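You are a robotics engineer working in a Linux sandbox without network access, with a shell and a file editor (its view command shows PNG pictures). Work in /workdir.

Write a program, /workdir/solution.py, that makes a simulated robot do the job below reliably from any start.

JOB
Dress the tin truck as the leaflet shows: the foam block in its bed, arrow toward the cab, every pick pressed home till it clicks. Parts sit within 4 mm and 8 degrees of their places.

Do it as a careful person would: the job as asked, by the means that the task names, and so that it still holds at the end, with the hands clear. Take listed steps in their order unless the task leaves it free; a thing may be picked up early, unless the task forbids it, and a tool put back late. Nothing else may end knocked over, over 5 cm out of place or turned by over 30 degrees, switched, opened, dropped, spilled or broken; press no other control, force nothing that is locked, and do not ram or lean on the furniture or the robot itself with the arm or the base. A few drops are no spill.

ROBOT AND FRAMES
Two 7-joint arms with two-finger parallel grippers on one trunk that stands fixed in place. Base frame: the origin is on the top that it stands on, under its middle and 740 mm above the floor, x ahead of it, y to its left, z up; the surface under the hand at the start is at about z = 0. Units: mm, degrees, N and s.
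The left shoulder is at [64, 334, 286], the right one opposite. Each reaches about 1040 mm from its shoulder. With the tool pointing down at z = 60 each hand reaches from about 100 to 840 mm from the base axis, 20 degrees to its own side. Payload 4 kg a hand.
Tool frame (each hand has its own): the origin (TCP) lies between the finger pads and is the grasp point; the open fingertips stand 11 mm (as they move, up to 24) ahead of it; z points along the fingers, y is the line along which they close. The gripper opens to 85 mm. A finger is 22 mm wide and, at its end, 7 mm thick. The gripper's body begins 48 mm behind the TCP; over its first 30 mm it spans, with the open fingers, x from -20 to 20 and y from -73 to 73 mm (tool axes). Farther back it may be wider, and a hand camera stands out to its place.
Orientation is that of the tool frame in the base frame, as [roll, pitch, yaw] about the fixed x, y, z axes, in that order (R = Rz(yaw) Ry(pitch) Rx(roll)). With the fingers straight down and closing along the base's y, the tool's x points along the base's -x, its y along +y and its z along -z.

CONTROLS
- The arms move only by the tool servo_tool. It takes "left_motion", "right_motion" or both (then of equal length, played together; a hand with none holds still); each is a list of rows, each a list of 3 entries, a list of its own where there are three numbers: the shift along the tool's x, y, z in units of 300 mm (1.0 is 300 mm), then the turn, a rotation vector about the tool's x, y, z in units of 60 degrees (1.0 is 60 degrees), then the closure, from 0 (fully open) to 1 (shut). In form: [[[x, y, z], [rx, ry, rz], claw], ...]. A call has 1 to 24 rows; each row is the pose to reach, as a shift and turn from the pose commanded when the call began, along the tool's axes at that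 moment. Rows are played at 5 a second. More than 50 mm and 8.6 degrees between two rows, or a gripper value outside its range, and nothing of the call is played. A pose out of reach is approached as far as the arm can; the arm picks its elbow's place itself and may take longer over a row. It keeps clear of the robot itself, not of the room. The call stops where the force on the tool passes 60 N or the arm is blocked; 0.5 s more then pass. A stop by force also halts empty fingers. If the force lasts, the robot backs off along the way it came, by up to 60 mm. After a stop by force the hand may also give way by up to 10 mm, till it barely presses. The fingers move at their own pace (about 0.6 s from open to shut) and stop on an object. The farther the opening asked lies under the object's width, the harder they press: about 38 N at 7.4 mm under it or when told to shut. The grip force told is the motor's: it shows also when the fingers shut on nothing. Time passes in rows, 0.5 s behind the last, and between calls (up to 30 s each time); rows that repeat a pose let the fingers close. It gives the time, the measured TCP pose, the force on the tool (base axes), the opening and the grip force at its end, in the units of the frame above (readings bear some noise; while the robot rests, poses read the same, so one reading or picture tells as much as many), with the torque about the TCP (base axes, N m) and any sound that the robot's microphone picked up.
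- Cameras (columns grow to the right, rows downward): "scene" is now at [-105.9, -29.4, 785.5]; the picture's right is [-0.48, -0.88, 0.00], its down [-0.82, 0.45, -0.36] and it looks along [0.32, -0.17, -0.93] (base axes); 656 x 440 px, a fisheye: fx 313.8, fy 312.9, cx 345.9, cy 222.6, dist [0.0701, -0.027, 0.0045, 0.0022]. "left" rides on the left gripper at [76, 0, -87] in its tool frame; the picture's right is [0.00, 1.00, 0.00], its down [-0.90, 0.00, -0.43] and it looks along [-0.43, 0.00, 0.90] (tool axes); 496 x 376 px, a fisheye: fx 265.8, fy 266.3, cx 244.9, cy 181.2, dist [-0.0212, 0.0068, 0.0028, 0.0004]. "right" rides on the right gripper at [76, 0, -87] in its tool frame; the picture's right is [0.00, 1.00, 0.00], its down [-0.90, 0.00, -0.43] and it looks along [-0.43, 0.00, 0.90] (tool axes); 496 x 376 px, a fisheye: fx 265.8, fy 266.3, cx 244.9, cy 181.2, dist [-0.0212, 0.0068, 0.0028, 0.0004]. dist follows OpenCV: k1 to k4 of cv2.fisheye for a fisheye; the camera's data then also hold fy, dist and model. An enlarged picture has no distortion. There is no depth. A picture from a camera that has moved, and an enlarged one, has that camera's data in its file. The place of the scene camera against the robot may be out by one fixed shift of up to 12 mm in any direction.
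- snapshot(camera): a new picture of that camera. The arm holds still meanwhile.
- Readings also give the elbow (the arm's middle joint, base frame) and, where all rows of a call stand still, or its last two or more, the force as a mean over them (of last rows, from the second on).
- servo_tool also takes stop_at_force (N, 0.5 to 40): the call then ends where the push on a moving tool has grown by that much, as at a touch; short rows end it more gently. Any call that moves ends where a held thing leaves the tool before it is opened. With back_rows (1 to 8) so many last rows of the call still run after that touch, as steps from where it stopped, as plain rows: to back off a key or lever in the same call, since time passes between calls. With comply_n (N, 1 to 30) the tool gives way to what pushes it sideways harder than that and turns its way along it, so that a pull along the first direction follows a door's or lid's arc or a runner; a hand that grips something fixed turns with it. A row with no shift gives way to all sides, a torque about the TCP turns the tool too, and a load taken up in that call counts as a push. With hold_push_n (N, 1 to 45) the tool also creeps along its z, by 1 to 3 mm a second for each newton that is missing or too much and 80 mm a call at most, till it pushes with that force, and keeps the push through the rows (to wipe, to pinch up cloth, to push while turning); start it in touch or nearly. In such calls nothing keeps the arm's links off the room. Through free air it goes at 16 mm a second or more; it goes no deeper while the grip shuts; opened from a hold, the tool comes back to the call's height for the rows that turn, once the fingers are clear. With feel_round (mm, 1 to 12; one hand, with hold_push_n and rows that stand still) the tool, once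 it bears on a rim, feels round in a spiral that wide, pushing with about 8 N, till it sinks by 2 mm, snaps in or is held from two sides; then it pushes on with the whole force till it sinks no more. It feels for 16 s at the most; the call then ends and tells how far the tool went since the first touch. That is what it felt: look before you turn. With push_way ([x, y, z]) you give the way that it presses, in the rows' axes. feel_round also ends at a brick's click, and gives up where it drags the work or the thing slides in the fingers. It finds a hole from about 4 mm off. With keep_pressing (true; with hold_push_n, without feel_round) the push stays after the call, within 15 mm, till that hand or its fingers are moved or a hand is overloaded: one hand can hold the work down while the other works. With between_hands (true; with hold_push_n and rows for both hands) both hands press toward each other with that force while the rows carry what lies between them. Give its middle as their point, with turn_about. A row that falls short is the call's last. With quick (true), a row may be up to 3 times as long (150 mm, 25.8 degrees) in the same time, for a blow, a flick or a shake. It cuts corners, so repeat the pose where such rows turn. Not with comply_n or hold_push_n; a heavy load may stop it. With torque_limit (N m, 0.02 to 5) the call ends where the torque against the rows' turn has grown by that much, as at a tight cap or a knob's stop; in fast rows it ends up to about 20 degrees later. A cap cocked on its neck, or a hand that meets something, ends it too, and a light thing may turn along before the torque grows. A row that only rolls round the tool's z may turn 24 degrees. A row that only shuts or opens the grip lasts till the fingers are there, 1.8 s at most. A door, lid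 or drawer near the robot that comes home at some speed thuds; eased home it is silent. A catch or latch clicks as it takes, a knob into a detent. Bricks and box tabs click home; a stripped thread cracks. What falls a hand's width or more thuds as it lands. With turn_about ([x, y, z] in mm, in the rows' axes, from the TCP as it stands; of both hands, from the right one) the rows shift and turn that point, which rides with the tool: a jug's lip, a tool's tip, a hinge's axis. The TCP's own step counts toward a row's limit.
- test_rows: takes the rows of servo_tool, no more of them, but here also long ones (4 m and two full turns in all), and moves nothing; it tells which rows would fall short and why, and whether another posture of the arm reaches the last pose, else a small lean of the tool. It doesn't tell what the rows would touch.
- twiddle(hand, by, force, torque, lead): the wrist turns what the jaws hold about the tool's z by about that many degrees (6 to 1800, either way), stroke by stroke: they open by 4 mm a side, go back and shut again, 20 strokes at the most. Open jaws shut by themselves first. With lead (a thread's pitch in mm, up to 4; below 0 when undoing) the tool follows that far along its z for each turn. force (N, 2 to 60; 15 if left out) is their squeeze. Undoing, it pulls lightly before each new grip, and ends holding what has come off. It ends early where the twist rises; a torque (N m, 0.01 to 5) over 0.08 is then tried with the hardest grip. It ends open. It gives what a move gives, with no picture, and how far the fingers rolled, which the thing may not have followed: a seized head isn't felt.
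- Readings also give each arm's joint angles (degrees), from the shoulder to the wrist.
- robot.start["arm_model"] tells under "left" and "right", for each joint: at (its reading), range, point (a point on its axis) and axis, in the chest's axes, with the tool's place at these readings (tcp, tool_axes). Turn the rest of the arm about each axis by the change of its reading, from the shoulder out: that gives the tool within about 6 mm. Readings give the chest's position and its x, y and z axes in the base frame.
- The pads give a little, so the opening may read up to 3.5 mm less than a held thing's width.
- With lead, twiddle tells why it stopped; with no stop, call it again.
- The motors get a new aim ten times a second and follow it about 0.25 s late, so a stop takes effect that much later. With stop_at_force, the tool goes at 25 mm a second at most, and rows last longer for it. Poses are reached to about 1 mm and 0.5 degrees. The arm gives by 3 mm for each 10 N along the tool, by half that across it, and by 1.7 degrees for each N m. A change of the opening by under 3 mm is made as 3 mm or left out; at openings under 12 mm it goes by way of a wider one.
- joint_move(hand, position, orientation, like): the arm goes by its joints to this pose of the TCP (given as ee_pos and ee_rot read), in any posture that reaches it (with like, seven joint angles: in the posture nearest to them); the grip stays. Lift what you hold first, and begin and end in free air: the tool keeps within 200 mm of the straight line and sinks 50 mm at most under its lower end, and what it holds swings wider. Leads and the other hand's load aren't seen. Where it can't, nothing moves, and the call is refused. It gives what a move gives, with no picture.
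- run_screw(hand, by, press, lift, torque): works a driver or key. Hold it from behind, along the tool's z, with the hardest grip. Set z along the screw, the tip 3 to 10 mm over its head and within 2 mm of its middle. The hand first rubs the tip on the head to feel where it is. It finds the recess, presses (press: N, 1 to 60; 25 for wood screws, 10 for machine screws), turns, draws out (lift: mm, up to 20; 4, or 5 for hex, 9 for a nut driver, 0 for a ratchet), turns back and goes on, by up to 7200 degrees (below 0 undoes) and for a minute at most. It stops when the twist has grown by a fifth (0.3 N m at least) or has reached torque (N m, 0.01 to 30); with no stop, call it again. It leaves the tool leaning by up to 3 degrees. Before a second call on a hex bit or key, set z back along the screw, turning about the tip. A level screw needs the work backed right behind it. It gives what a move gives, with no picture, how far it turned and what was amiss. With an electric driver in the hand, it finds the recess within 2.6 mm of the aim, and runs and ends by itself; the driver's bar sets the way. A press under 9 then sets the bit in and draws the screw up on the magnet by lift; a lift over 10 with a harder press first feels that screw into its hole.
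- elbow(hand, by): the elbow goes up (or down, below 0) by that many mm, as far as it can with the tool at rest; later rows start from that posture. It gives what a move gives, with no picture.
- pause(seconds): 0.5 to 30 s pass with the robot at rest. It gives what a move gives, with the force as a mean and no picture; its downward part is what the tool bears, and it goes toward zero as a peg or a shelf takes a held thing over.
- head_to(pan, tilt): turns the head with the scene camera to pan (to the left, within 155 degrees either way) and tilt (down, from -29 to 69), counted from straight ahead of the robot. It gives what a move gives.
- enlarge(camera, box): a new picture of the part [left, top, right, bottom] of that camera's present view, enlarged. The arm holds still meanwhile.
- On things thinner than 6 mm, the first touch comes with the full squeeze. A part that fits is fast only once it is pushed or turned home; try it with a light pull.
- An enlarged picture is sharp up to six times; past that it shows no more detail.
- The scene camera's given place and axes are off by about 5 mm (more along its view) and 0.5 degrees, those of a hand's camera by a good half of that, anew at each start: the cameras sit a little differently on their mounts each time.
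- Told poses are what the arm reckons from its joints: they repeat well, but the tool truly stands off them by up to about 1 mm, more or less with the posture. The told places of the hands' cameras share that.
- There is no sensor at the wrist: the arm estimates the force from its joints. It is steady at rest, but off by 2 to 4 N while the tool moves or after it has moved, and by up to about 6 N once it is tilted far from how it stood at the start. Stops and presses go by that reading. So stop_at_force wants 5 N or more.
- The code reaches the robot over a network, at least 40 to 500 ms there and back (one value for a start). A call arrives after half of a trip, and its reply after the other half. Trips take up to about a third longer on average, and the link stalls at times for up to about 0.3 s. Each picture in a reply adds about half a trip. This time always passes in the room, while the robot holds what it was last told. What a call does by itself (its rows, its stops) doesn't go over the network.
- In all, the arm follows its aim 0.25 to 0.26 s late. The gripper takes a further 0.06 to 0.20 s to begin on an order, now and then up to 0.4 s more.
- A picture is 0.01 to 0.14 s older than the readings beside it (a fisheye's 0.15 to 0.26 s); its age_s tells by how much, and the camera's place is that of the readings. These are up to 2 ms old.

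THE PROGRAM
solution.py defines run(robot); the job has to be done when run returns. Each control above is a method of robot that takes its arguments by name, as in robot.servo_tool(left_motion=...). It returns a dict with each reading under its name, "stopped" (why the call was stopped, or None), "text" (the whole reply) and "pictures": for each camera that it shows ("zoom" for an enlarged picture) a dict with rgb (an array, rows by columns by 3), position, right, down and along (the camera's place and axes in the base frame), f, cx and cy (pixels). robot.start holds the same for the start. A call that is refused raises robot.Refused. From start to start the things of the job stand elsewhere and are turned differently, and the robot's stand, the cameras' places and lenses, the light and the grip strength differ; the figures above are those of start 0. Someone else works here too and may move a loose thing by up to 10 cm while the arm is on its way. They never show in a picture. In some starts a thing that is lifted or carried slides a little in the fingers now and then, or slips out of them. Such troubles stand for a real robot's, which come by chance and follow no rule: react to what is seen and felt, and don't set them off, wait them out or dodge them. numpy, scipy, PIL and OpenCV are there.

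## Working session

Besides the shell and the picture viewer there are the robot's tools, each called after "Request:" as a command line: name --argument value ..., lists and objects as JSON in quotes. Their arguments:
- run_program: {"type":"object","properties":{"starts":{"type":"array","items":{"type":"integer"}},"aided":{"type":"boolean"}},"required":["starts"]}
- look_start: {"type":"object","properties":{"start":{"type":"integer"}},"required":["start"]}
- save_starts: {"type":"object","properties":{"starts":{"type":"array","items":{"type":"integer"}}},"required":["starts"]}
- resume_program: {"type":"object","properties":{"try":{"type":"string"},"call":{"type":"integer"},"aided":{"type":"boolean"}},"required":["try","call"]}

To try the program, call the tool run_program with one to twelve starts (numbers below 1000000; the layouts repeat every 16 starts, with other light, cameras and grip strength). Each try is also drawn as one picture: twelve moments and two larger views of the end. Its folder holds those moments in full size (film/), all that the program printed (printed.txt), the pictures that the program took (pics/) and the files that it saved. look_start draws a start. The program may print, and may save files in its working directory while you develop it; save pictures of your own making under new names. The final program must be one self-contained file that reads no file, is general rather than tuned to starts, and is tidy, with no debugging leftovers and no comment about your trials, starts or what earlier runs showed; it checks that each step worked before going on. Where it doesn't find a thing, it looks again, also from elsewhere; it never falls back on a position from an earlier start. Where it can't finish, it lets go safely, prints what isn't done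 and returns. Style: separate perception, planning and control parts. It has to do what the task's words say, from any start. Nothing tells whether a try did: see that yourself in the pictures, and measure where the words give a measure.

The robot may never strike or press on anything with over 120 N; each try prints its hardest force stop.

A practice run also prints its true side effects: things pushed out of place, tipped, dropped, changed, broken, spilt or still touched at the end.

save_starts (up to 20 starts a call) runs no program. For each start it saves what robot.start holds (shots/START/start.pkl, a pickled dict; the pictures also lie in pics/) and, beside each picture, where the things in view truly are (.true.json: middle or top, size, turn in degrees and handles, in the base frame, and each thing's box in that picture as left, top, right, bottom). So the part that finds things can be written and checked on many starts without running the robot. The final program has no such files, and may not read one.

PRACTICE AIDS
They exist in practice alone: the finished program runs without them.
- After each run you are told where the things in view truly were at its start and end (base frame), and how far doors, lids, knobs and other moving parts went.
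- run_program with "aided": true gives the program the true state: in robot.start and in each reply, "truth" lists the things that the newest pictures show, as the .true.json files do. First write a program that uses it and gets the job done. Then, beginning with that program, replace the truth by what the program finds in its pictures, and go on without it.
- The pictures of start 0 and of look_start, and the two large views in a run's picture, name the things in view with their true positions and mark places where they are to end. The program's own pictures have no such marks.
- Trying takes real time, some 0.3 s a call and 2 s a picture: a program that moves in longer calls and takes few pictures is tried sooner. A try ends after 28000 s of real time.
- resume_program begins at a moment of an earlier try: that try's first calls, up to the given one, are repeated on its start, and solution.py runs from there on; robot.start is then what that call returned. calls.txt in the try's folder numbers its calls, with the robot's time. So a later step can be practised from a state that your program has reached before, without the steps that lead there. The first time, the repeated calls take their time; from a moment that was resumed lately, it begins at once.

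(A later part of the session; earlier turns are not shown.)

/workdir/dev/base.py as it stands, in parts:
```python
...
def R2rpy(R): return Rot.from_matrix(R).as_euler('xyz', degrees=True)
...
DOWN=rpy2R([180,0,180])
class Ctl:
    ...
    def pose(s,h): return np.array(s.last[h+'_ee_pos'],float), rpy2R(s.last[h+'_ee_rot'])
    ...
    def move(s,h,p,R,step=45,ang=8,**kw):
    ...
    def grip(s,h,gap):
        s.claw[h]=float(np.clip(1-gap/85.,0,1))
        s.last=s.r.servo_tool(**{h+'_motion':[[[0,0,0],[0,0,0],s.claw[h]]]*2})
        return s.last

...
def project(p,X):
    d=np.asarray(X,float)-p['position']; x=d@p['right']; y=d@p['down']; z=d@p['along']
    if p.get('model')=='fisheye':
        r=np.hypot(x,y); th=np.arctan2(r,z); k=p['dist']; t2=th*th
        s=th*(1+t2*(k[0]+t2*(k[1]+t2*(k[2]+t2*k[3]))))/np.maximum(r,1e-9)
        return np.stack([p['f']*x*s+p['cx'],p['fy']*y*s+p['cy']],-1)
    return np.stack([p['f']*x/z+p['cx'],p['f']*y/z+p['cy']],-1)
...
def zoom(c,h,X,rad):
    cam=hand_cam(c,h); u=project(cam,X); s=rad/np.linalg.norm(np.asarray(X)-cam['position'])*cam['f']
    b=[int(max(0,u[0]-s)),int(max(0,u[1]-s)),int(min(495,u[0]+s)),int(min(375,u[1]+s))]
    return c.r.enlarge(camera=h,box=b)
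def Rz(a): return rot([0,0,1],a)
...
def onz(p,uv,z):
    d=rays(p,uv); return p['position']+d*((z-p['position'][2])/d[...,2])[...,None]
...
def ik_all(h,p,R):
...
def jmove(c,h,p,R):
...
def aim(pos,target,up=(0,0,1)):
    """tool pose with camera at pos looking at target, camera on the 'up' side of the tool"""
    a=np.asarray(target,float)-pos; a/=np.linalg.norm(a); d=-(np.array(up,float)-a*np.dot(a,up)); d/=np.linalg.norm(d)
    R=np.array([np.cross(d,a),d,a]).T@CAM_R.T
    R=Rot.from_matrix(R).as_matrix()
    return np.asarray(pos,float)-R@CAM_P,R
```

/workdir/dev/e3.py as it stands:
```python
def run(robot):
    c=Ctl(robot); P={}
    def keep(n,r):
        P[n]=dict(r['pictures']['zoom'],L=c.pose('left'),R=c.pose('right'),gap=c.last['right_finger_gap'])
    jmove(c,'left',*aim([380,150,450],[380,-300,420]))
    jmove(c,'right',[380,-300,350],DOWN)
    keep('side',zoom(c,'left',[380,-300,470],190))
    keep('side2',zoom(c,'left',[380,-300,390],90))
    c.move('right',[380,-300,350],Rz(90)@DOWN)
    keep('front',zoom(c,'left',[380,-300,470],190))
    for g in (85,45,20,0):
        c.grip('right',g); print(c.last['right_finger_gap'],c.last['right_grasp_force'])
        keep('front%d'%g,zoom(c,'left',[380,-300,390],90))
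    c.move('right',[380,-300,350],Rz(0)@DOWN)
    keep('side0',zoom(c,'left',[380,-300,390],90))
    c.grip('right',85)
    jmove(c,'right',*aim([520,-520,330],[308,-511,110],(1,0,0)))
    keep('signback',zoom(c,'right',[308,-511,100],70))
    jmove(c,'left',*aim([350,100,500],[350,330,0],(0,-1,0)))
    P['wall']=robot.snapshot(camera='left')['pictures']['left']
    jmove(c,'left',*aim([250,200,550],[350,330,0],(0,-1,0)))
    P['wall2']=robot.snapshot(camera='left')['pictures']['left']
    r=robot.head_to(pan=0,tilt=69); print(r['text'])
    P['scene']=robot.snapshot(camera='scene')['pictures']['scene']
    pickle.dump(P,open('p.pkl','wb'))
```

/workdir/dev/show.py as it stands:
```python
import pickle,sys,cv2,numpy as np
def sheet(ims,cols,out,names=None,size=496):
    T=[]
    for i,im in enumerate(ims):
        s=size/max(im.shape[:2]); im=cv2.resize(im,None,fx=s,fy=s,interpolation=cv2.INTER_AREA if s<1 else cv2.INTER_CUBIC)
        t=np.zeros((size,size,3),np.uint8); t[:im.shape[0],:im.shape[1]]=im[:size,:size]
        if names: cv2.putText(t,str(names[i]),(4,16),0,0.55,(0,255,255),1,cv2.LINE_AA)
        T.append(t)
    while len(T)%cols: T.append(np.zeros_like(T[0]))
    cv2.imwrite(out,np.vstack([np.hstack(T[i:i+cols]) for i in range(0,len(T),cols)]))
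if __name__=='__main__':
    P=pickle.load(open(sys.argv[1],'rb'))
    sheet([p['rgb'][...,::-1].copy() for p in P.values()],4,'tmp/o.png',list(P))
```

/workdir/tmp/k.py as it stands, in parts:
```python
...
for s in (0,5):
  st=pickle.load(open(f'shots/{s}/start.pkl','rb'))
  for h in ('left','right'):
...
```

Request:
run_program --starts '[6]' --aided true

```text
start 6: the program crashed; ended at 0 s after 1 calls; force stops 0; side effects: none; picture: runs/006_start6/film.png
truly, at the start (base frame, mm): bare tin truck middle [345.0, -102.0, 124.0], turned 91.0 degrees; floral foam block middle [529.0, -515.0, 56.0], turned -67.0 degrees; orange blossom pick middle [509.0, -359.0, 23.0], turned -70.0 degrees; orange blossom pick middle [584.0, -104.0, 23.0], turned 88.0 degrees; purple blossom pick middle [221.0, -550.0, 23.0], turned 179.0 degrees; purple blossom pick middle [586.0, -248.0, 23.0], turned 56.0 degrees; yellow blossom pick middle [492.0, -202.0, 41.0], turned 89.0 degrees; short red leaf pick middle [239.0, -676.0, 6.0], turned 34.0 degrees; short red leaf pick middle [520.0, 241.0, 6.0], turned -39.0 degrees; tall green leaf pick middle [404.0, -643.0, 6.0], turned -14.0 degrees; tall green leaf pick middle [245.0, -423.0, 6.0], turned -48.0 degrees; pink pumpkin pick middle [380.0, -366.0, 27.0], turned -171.0 degrees; cream pumpkin pick middle [607.0, 1.0, 26.0], turned 132.0 degrees; black sign pick middle [308.0, -511.0, 69.0], turned 91.0 degrees; bare truck rear wheels middle [349.0, -245.0, 40.0], turned to -0.0 degrees (shut 0.0, open 360.0); bare truck front wheels middle [342.0, 30.0, 40.0], turned to -0.0 degrees (shut 0.0, open 360.0)
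truly, at the end (base frame, mm): bare tin truck middle [345.0, -102.0, 124.0], turned 91.0 degrees; floral foam block middle [529.0, -515.0, 56.0], turned -67.0 degrees; orange blossom pick middle [509.0, -359.0, 23.0], turned -70.0 degrees; orange blossom pick middle [584.0, -104.0, 23.0], turned 88.0 degrees; purple blossom pick middle [221.0, -550.0, 23.0], turned 179.0 degrees; purple blossom pick middle [586.0, -248.0, 23.0], turned 56.0 degrees; yellow blossom pick middle [492.0, -202.0, 41.0], turned 89.0 degrees; short red leaf pick middle [239.0, -676.0, 6.0], turned 34.0 degrees; short red leaf pick middle [520.0, 241.0, 6.0], turned -39.0 degrees; tall green leaf pick middle [404.0, -643.0, 6.0], turned -14.0 degrees; tall green leaf pick middle [245.0, -423.0, 6.0], turned -48.0 degrees; pink pumpkin pick middle [380.0, -366.0, 27.0], turned -171.0 degrees; cream pumpkin pick middle [607.0, 1.0, 26.0], turned 132.0 degrees; black sign pick middle [308.0, -511.0, 69.0], turned 91.0 degrees; bare truck rear wheels middle [349.0, -245.0, 40.0], turned to -0.0 degrees (shut 0.0, open 360.0); bare truck front wheels middle [342.0, 30.0, 40.0], turned to -0.0 degrees (shut 0.0, open 360.0)
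truly, parts that move: bare truck rear wheels turns from 0 (shut) to 360 (open) degrees: -0 at the start, -0 to -0 on the way, -0 at the end; bare truck front wheels turns from 0 (shut) to 360 (open) degrees: -0 at the start, -0 to -0 on the way, -0 at the end
Traceback (most recent call last):
  File "solution.py", line 113, in run
    jmove(c,'left',*aim([380,150,450],[380,-300,420]))
    ~~~~~^^^^^^^^^^^^^^^^^^^^^^^^^^^^^^^^^^^^^^^^^^^^^
  File "solution.py", line 99, in jmove
    c.last=c.r.joint_move(hand=h,position=list(map(float,p)),orientation=list(map(float,R2rpy(R))),like=list(map(float,q)))
           ~~~~~~~~~~~~~~^^^^^^^^^^^^^^^^^^^^^^^^^^^^^^^^^^^^^^^^^^^^^^^^^^^^^^^^^^^^^^^^^^^^^^^^^^^^^^^^^^^^^^^^^^^^^^^^^^
Refused: it found no way there; nothing moved
```

```bash
cd /workdir; python3 - <<'EOF'
s=open('dev/base.py').read()
s=s.replace("""    c.last=c.r.joint_move(hand=h,position=list(map(float,p)),orientation=list(map(float,R2rpy(R))),like=list(map(float,q)))
""","""    try: c.last=c.r.joint_move(hand=h,position=list(map(float,p)),orientation=list(map(float,R2rpy(R))),like=list(map(float,q)))
    except c.r.Refused as e:
        print('REFUSED',e,np.round(q0),np.round(q)); return c.move(h,p,R)
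""")
open('dev/base.py','w').write(s)
s=open('dev/e3.py').read()
s=s.replace("aim([380,150,450],[380,-300,420])","aim([380,100,480],[380,-300,420],(0,0,-1))").replace("    jmove(c,'right',[380,-300,350],DOWN)\n","").replace("    jmove(c,'left',*aim([380,100","    jmove(c,'right',[380,-300,350],DOWN)\n    jmove(c,'left',*aim([380,100")
open('dev/e3.py','w').write(s)
EOF
cat dev/base.py dev/e3.py > solution.py
```

```text
(no output)
```

Request:
run_program --starts '[6]' --aided true

```text
start 6: the program ran to its end; ended at 46 s after 25 calls; force stops 0; side effects: none; picture: runs/007_start6/film.png
truly, at the start (base frame, mm): bare tin truck middle [345.0, -102.0, 124.0], turned 91.0 degrees; floral foam block middle [529.0, -515.0, 56.0], turned -67.0 degrees; orange blossom pick middle [509.0, -359.0, 23.0], turned -70.0 degrees; orange blossom pick middle [584.0, -104.0, 23.0], turned 88.0 degrees; purple blossom pick middle [221.0, -550.0, 23.0], turned 179.0 degrees; purple blossom pick middle [586.0, -248.0, 23.0], turned 56.0 degrees; yellow blossom pick middle [492.0, -202.0, 41.0], turned 89.0 degrees; short red leaf pick middle [239.0, -676.0, 6.0], turned 34.0 degrees; short red leaf pick middle [520.0, 241.0, 6.0], turned -39.0 degrees; tall green leaf pick middle [404.0, -643.0, 6.0], turned -14.0 degrees; tall green leaf pick middle [245.0, -423.0, 6.0], turned -48.0 degrees; pink pumpkin pick middle [380.0, -366.0, 27.0], turned -171.0 degrees; cream pumpkin pick middle [607.0, 1.0, 26.0], turned 132.0 degrees; black sign pick middle [308.0, -511.0, 69.0], turned 91.0 degrees; bare truck rear wheels middle [349.0, -245.0, 40.0], turned to -0.0 degrees (shut 0.0, open 360.0); bare truck front wheels middle [342.0, 30.0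, 40.0], turned to -0.0 degrees (shut 0.0, open 360.0)
truly, at the end (base frame, mm): bare tin truck middle [345.0, -102.0, 124.0], turned 91.0 degrees; floral foam block middle [529.0, -515.0, 56.0], turned -67.0 degrees; orange blossom pick middle [509.0, -359.0, 23.0], turned -70.0 degrees; orange blossom pick middle [584.0, -104.0, 23.0], turned 88.0 degrees; purple blossom pick middle [221.0, -550.0, 23.0], turned 179.0 degrees; purple blossom pick middle [586.0, -248.0, 23.0], turned 56.0 degrees; yellow blossom pick middle [492.0, -202.0, 41.0], turned 89.0 degrees; short red leaf pick middle [239.0, -676.0, 6.0], turned 34.0 degrees; short red leaf pick middle [520.0, 241.0, 6.0], turned -39.0 degrees; tall green leaf pick middle [404.0, -643.0, 6.0], turned -14.0 degrees; tall green leaf pick middle [245.0, -423.0, 6.0], turned -48.0 degrees; pink pumpkin pick middle [380.0, -366.0, 27.0], turned -171.0 degrees; cream pumpkin pick middle [607.0, 1.0, 26.0], turned 132.0 degrees; black sign pick middle [308.0, -511.0, 69.0], turned 91.0 degrees; square pick rack middle [345.0, -510.0, 17.0], turned 91.0 degrees; bare truck rear wheels middle [349.0, -245.0, 40.0], turned to -0.0 degrees (shut 0.0, open 360.0)
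truly, parts that move: bare truck rear wheels turns from 0 (shut) to 360 (open) degrees: -0 at the start, -0 to -0 on the way, -0 at the end; bare truck front wheels turns from 0 (shut) to 360 (open) degrees: -0 at the start, -0 to -0 on the way, -0 at the end
jmove right [ 380 -300  350] err [0.  0.3 0. ] 0.1 [111. -19.  83.  97.  19.  86. 150.] [107.9, -21.6, 79.0, 98.6, 21.1, 86.1, 148.6] None 1.6
jmove left [380. -15. 494.] err [-0.3  0.3  0.1] 0.4 [ 15.   3.   0.  94. -57.  73. -93.] [18.7, 2.6, 3.8, 94.5, -56.7, 73.7, -92.1] None 12.5
move right [ 380 -300  350] err [-0.5  0.7 -1.2] 17.2 [136.1, -58.7, 50.0, 98.9, 47.8, 117.2, 175.4]
85.1 0.0
45.1 0.0
19.9 0.1
0.0 19.5
move right [ 380 -300  350] err [-0.1 -0.2  0.3] 0.3 [122.4, -42.7, 64.6, 98.4, 38.3, 100.5, 122.6]
jmove right [ 420. -518.  272.] err [ 0.3 -0.6  0.2] 0.0 [136. -32. 145.  79.  19.  94.   9.] [129.2, -33.0, 138.0, 79.7, 22.4, 94.1, 8.3] None 6.6
jmove left [350. 175. 412.] err [-0.1  0.1  0.5] 0.3 [27.  2.  0. 86. -1. 92. 62.] [21.6, 1.7, -5.8, 85.5, -0.6, 92.2, 62.7] None 8.6
jmove left [268. 256. 450.] err [-0.   0.3  0.1] 0.1 [  3. -21.   0.  98. -12.  92.  87.] [4.8, -21.3, 1.3, 98.5, -11.4, 91.6, 86.2] None 2.1
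time_s: 46.2
left_ee_pos: [268.3, 255.7, 450.4]
left_ee_rot: [-169.4, -12.2, -92.3]
left_wrist_force: [0.1, -1.8, 1.3]
left_wrist_torque: [0.3, 0.12, -0.03]
left_finger_gap: 85.1
left_grasp_force: 0.1
left_joint angles: [4.9, -21.2, 1.3, 98.4, -11.3, 91.7, 86.1]
left_elbow: [-91.0, 348.0, 677.9]
right_ee_pos: [420.8, -517.9, 271.6]
right_ee_rot: [-177.5, 18.4, 0.9]
right_wrist_force: [0.2, 2.2, -0.6]
right_wrist_torque: [-0.44, 0.14, 0.06]
right_finger_gap: 84.8
right_grasp_force: 0.0
right_joint angles: [129.2, -33.0, 137.9, 79.8, 22.4, 94.2, 8.3]
right_elbow: [214.9, -495.1, 640.8]
chest position: [-0.1, 0.1, 285.9]
chest axes: [[1.0, 0.0, 0.0], [0.0, 1.0, 0.0], [0.0, 0.0, 1.0]]
head pan, tilt: [-0.1, 68.6]
```

```bash
cd /workdir; python3 dev/show.py runs/007_start6/p.pkl
```

```text
(no output)
```

View /workdir/tmp/o.png

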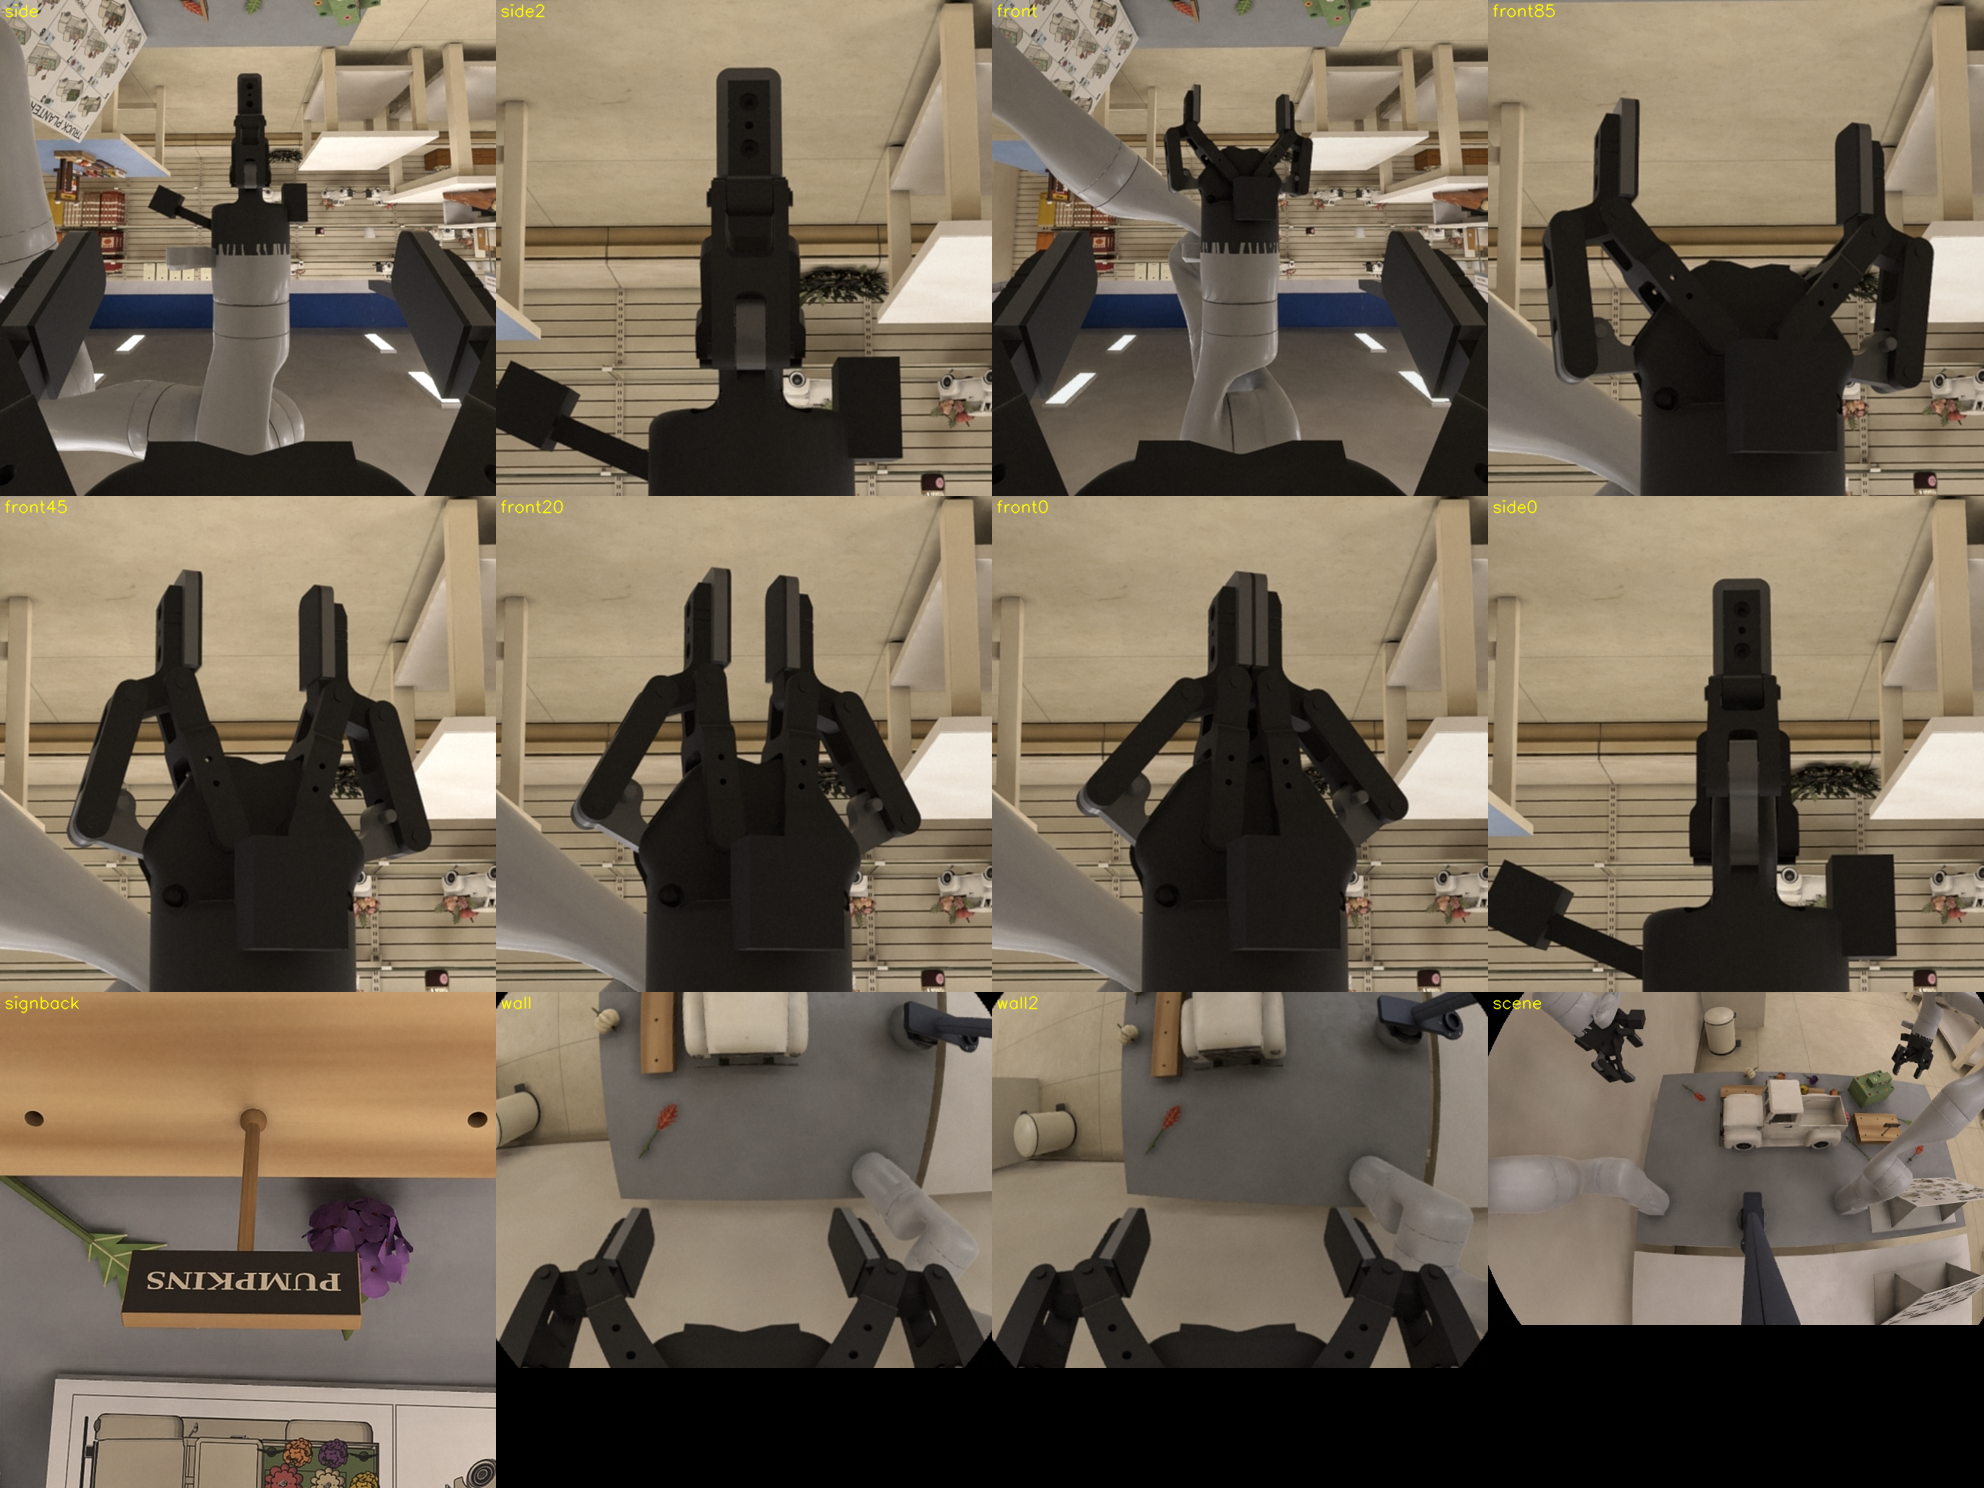

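```bash
cd /workdir; cat > tmp/m.py <<'EOF'
import sys; sys.path.insert(0,'dev')
from base import *
from show import sheet
np.set_printoptions(precision=1,suppress=True)
P=pickle.load(open('runs/007_start6/p.pkl','rb'))
ims=[]
for k,ax,ext in [('side',0,330),('side0',0,150),('front85',1,150),('front45',1,150),('front0',1,150),('side2',0,150)]:
    p=P[k]; t,R=p['R']; S=660/(ext+40)
    U,V=np.meshgrid(np.arange(660)/S-(ext+40)/2,40-np.arange(660)/S)
    X=t+U[...,None]*R[:,ax]+V[...,None]*R[:,2]
    uv=project(p,X).astype('f4'); im=cv2.remap(p['rgb'],uv[...,0],uv[...,1],cv2.INTER_CUBIC)
    im=(255*(im/255.)**0.5).astype('u1')[...,::-1].copy()
    st=20 if ext<200 else 50
    for a in range(-400,400,st):
        x=int((a+(ext+40)/2)*S); y=int((40-a)*S)
        cv2.line(im,(x,0),(x,660),(0,0,255) if a==0 else (255,200,0),1); cv2.line(im,(0,y),(660,y),(0,0,255) if a==0 else (255,200,0),1)
        cv2.putText(im,str(a),(x+2,650),0,0.4,(0,0,255),1); cv2.putText(im,str(a),(2,y-2),0,0.4,(0,0,255),1)
    ims.append(im)
sheet(ims,3,'tmp/o.png',size=660)
a,b=P['wall'],P['wall2']
print(onz(a,(621-496,1198-992),0),onz(a,(900-496,1192-992),0),onz(a,(600-496,1060-992),0),onz(a,(944-496,1060-992),0))
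print('wall foot',onz(a,(610-496,1156-992),-740),onz(a,(560-496,1157-992),-740),onz(b,(1115-992,1155-992),-740),onz(b,(1060-992,1157-992),-740))
s=P['scene']; f=656/496
for u,v in [(1660,1075),(1940,1085),(1636,1243),(1975,1240),(1708,1072),(1697,1000),(1752,1195),(1745,1245),(1760,1245)]: print((u,v),onz(s,((u-1488)*f,(v-992)*f),0),onz(s,((u-1488)*f,(v-992)*f),-740))
print(s['position'])
EOF
python3 tmp/m.py
```

```text
[632.  392.2   0. ] [-43.3 380.    0. ] [634.3  77.4   0. ] [-111.4   47.2   -0. ]
wall foot [1066.1  562.3 -740. ] [1435.3  558.4 -740. ] [1219.1  422.6 -740. ] [1735.5  439.  -740. ]
(1660, 1075) [626.  404.1   0. ] [1308.3  784.9 -740. ]
(1940, 1085) [  642.7 -1025.      0. ] [ 1340.7 -1990.4  -740. ]
(1636, 1243) [-94.6 388.    0. ] [ -91.1  753.6 -740. ]
(1975, 1240) [-159.1 -962.     0. ] [ -216.4 -1868.1  -740. ]
(1708, 1072) [627.7 181.2   0. ] [1311.5  351.9 -740. ]
(1697, 1000) [1245.1  312.3    0. ] [2510.6  606.6 -740. ]
(1752, 1195) [82.7 -8.8  0. ] [ 253.2  -16.9 -740. ]
(1745, 1245) [-84.3  14.5   0. ] [ -71.    28.2 -740. ]
(1760, 1245) [-84.5 -33.8   0. ] [ -71.4  -65.5 -740. ]
[-98.3  -0.1 785.6]
```

View /workdir/tmp/o.png

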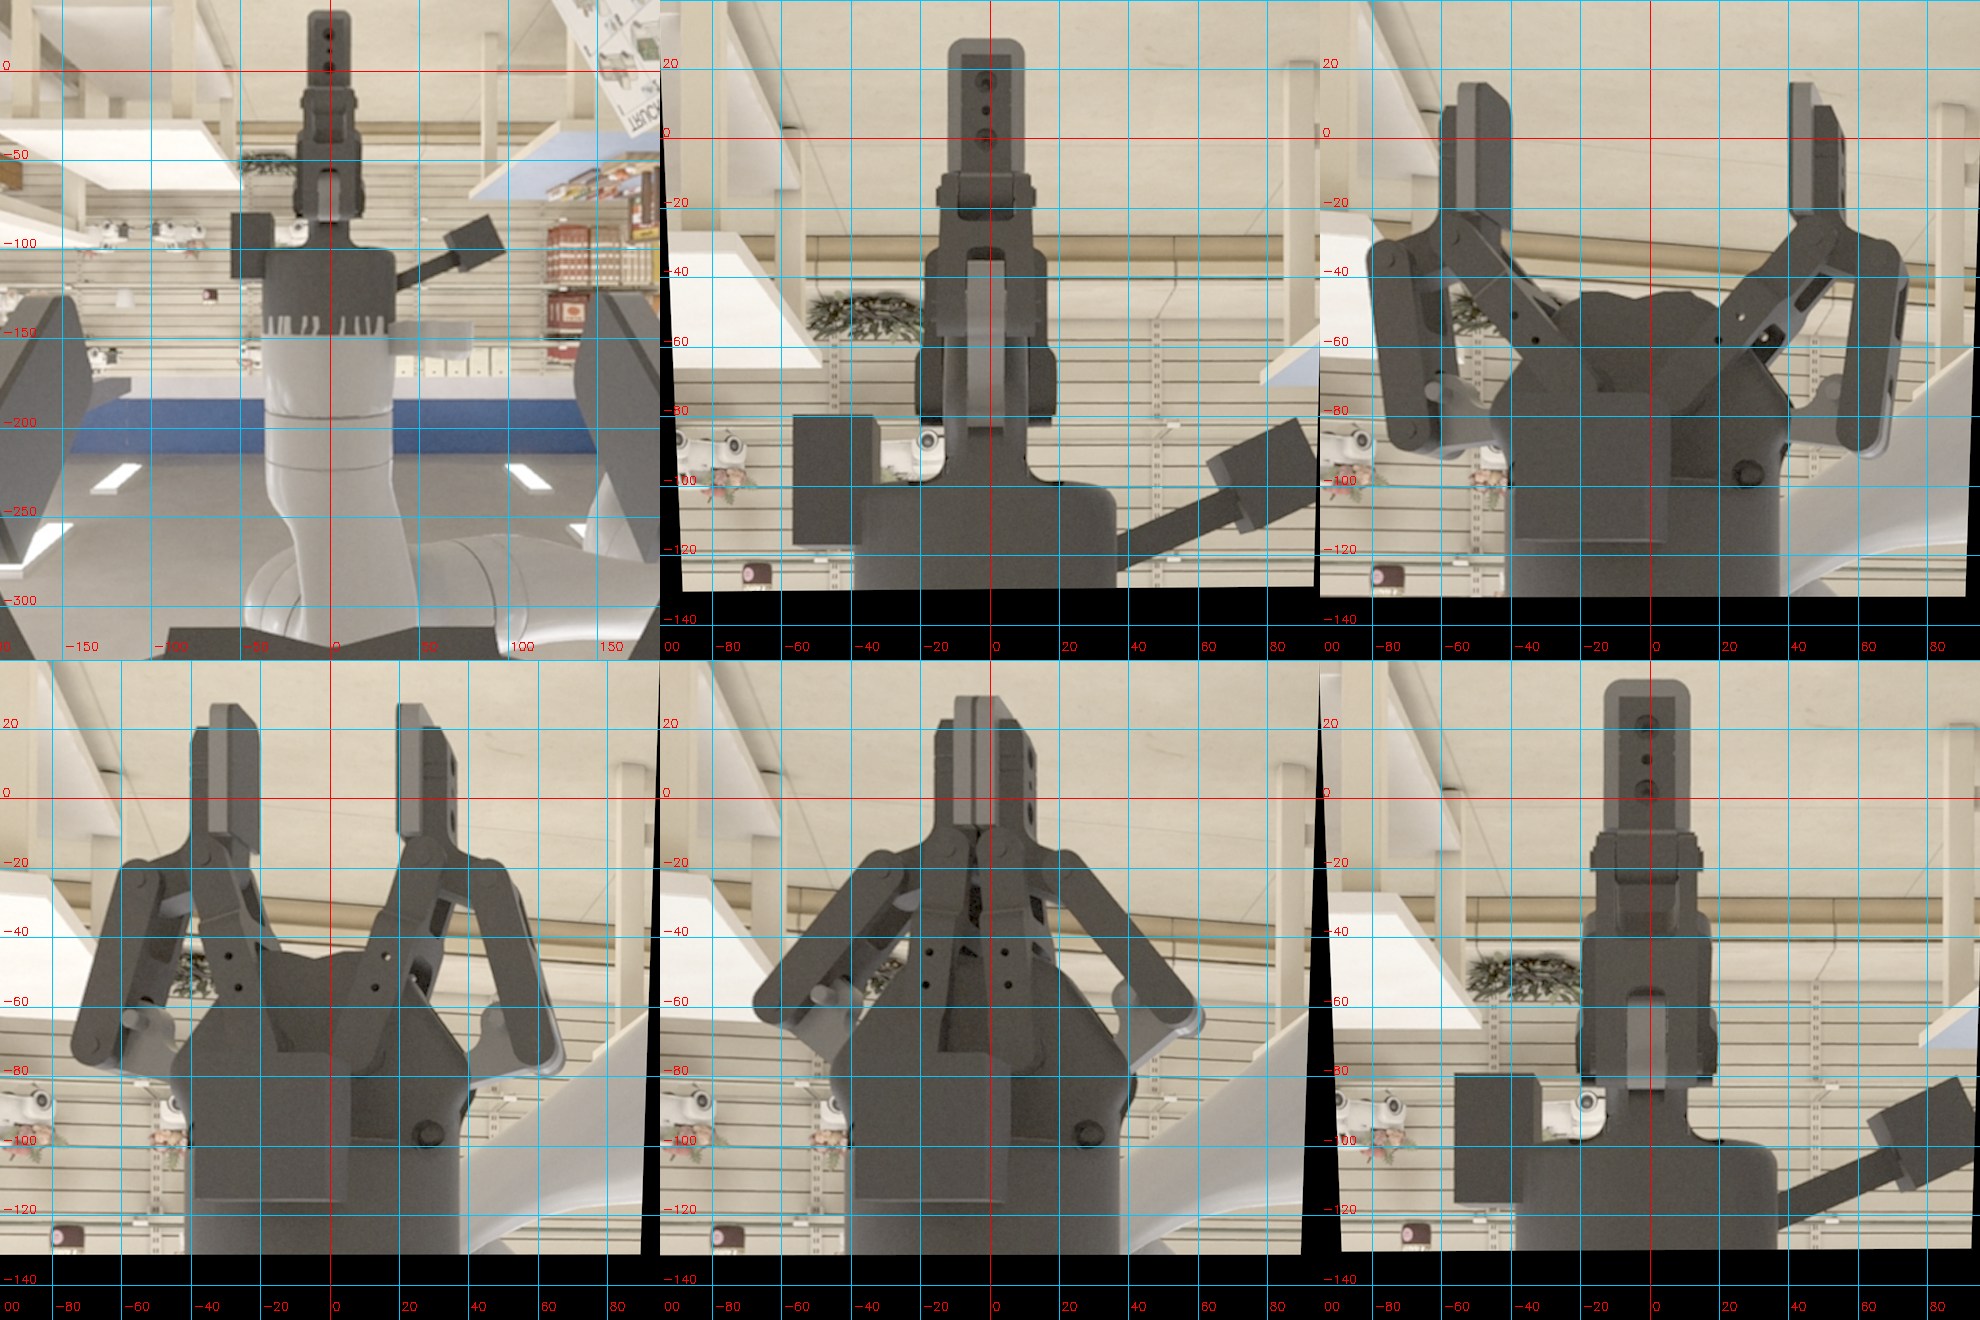

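```bash
cd /workdir; cat > tmp/m.py <<'EOF'
import sys; sys.path.insert(0,'dev')
from base import *
from show import sheet
def ortho(p,z,x0,x1,y0,y1,S):
    Y,X=np.meshgrid(y1-np.arange((y1-y0)*S)/S,x1-np.arange((x1-x0)*S)/S)
    uv=project(p,np.stack([X,Y,np.full_like(X,z)],-1)).astype('f4'); im=cv2.remap(p['rgb'],uv[...,0],uv[...,1],cv2.INTER_CUBIC)[...,::-1].copy()
    return im
ims=[];names=[]
for s in (0,6,11,12,13,10):
    st=pickle.load(open(f'shots/{s}/start.pkl','rb'))
    im=ortho(st['pictures']['left'],-740,600,1800,-200,1000,0.5)
    for y in range(-200,1000,100):
        cv2.line(im,(int((1000-y)*.5),0),(int((1000-y)*.5),600),(255,0,0),1); cv2.putText(im,str(y),(int((1000-y)*.5),590),0,0.4,(0,0,255),1)
    ims.append(im); names.append(s)
sheet(ims,3,'tmp/o.png',names,size=600)
EOF
python3 tmp/m.py
```

```text
(no output)
```

View /workdir/tmp/o.png

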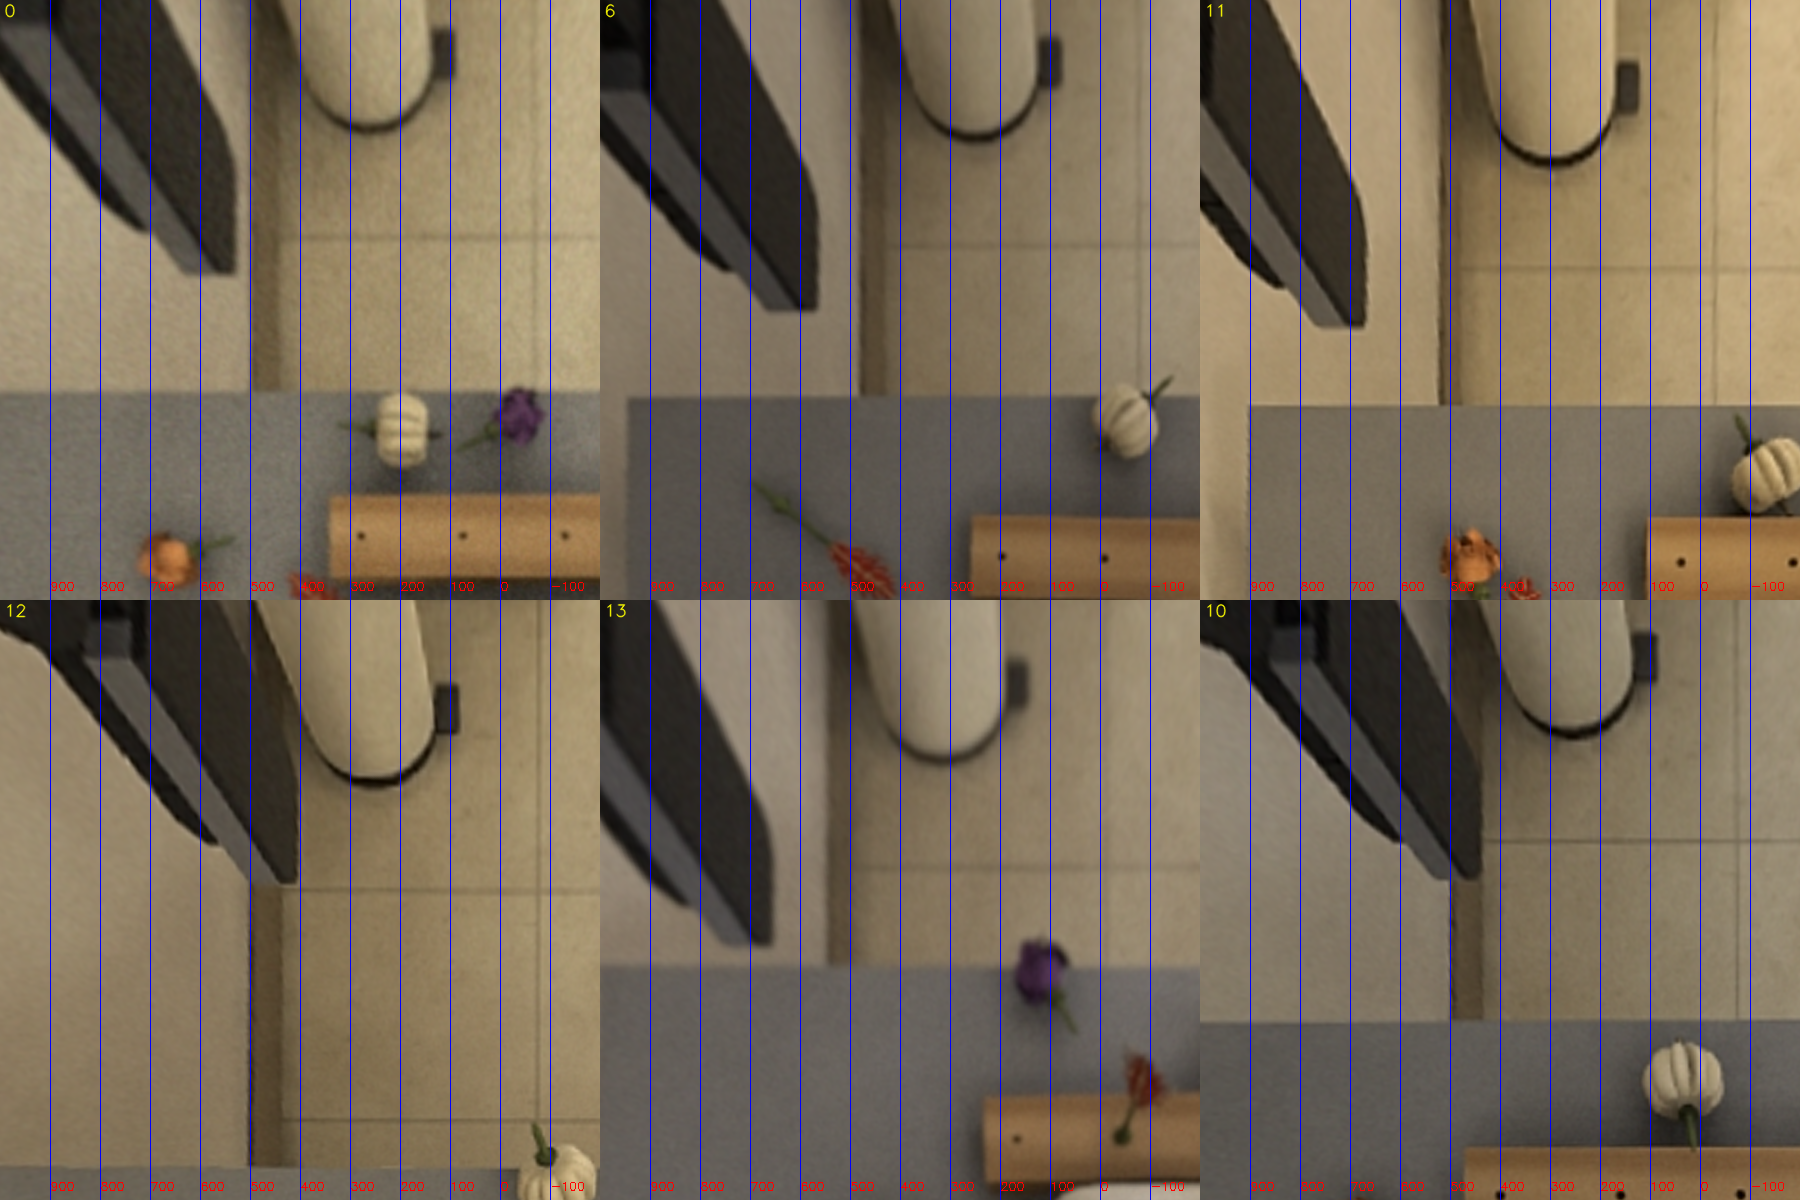

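```bash
cd /workdir; cat >> dev/base.py <<'EOF'
HOLES=np.array([[70,-44.5,86],[31,-44.5,86],[-21,-44.5,86],[-66,-43,86],[-67.5,0,86],[-66,43,86],[-21,44.5,86],[31,44.5,86],[70,44.5,86],[51,0,112],[18,12,112],[-13,0,112.]])
def find_ring(p,X,R,reach=9,S=4.):
    n=int((reach+9)*S); g=(np.arange(2*n+1)-n)/S
    U,V=np.meshgrid(g,g); uv=project(p,X+U[...,None]*R[:,0]+V[...,None]*R[:,1]).astype('f4')
    h,w=p['rgb'].shape[:2]; c=uv[n,n]
    if not (8<c[0]<w-8 and 8<c[1]<h-8): return None
    im=cv2.remap(p['rgb'],uv[...,0],uv[...,1],cv2.INTER_CUBIC,borderMode=cv2.BORDER_REPLICATE).astype('f4')
    L=np.log(im+8); m=int(8.5*S); r=np.hypot(U,V)[n-m:n+m+1,n-m:n+m+1]
    k=lambda a,b:(lambda t:(t/t.sum()).astype('f4'))(np.clip((r-a)*S+.5,0,1)*np.clip((b-r)*S+.5,0,1))
    f=lambda K,I:cv2.filter2D(I,-1,K)
    core,ring,out=f(k(-1,2.6),L),f(k(3.8,6.2),L),f(k(7.2,8.4),L)
    var=np.sqrt(np.maximum(f(k(3.8,6.2),L*L)-ring**2,0).sum(-1))
    sc=np.linalg.norm(ring-out,axis=-1)+0.6*(ring-core).sum(-1)/1.73-2*var
    sc[np.hypot(U,V)>reach]=-9
    j,i=np.unravel_index(np.argmax(sc),sc.shape); c=np.array([i,j],float)
    A=np.linspace(0,2*np.pi,48,endpoint=False); D=np.stack([np.cos(A),np.sin(A)],-1); rr=np.arange(4.7,8.8,0.125)
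    for _ in range(2):
        q=(c+D[:,None]*rr[None,:,None]*S).astype('f4'); pr=cv2.remap(im,q[...,0],q[...,1],cv2.INTER_LINEAR)
        gr=np.diff(pr,axis=1); dirn=np.median(pr[:,-6:].mean(1)-pr[:,:6].mean(1),axis=0); gr=np.maximum(gr@dirn,0)**3
        e=(gr*(rr[1:]+rr[:-1])/2).sum(1)/(gr.sum(1)+1e-9)
        M=np.c_[D,np.ones(48)]; wt=np.ones(48)
        for _ in range(5):
            x=np.linalg.lstsq(M*wt[:,None],e*wt,rcond=None)[0]; res=e-M@x; wt=1/(1+(res/0.25)**2)
        c=c+x[:2]*S
    q=(c-n)/S
    return project(p,X+q[0]*R[:,0]+q[1]*R[:,1]),sc[j,i],x[2],np.median(abs(res))
def truth(r,name): return [t for t in r['truth'] if name in t['name']]
EOF
cat > dev/e4.py <<'EOF'
def run(robot):
    c=Ctl(robot); P={}
    def keep(n,r):
        P[n]=dict(r['pictures']['zoom'],L=c.pose('left'),R=c.pose('right'),truth=r['truth'],ql=c.last['left_joint angles'],qr=c.last['right_joint angles'])
    F=np.array([529,-515,0.]); yaw=-67
    R=Rz(yaw+180)@DOWN
    jmove(c,'right',F+[0,0,260],R)
    c.grip('right',60)
    c.move('right',F+[0,0,112],R)
    c.move('right',F+[0,0,112],R)
    r=c.grip('right',25); print(r['right_finger_gap'],r['right_grasp_force'],r['right_wrist_force'])
    r=c.move('right',F+[0,0,300],R); r=robot.pause(seconds=1); print(r['right_finger_gap'],r['right_grasp_force'],r['right_wrist_force'])
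    keep('held',robot.enlarge(camera='right',box=[60,0,436,376])); print(truth(P['held'],'foam'))
    ty=91.4
    B=np.array([345,-102,0.])+Rz(ty)@[-131,0,0]
    R=Rz(ty+180)@DOWN
    jmove(c,'right',B+[0,0,300],R)
    c.move('right',B+[0,0,250],R)
    keep('held2',robot.enlarge(camera='right',box=[60,0,436,376])); print(truth(P['held2'],'foam'))
    r=c.move('right',B+[0,0,140],R,step=10,stop_at_force=8); print(r['text'])
    r=c.grip('right',60)
    c.move('right',B+[0,0,300],R)
    X=B+[0,0,135]
    k=0
    for az,el,d,up in [(0,90,250,(0,1,0)),(0,90,350,(0,-1,0)),(0,90,300,(1,0,0)),(0,90,300,(-1,0,0)),(0,55,280,(0,0,-1)),(-90,55,280,(0,0,-1)),(-45,45,300,(0,0,-1)),(-120,60,300,(0,0,-1)),(45,60,300,(0,0,-1)),(-90,60,280,(0,0,1))]:
        pos=X+d*np.array([np.cos(np.radians(el))*np.cos(np.radians(az)),np.cos(np.radians(el))*np.sin(np.radians(az)),np.sin(np.radians(el))])
        jmove(c,'right',*aim(pos,X,up)); keep('R%d'%k,zoom(c,'right',X,100)); k+=1
    print(truth(P['R1'],'foam'),truth(P['R1'],'tin truck'))
    jmove(c,'right',[400,-600,350],Rz(90)@DOWN)
    for az,el,d,up in [(90,70,350,(0,0,-1)),(30,50,330,(0,0,-1)),(150,55,300,(0,0,-1)),(90,80,300,(1,0,0)),(60,60,400,(0,0,1))]:
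        pos=X+d*np.array([np.cos(np.radians(el))*np.cos(np.radians(az)),np.cos(np.radians(el))*np.sin(np.radians(az)),np.sin(np.radians(el))])
        if len(ik_all('left',*aim(pos,X,up)))==0: continue
        jmove(c,'left',*aim(pos,X,up)); keep('L%d'%k,zoom(c,'left',X,100)); k+=1
    pickle.dump(P,open('p.pkl','wb'))
EOF
cat dev/base.py dev/e4.py > solution.py
```

```text
(no output)
```

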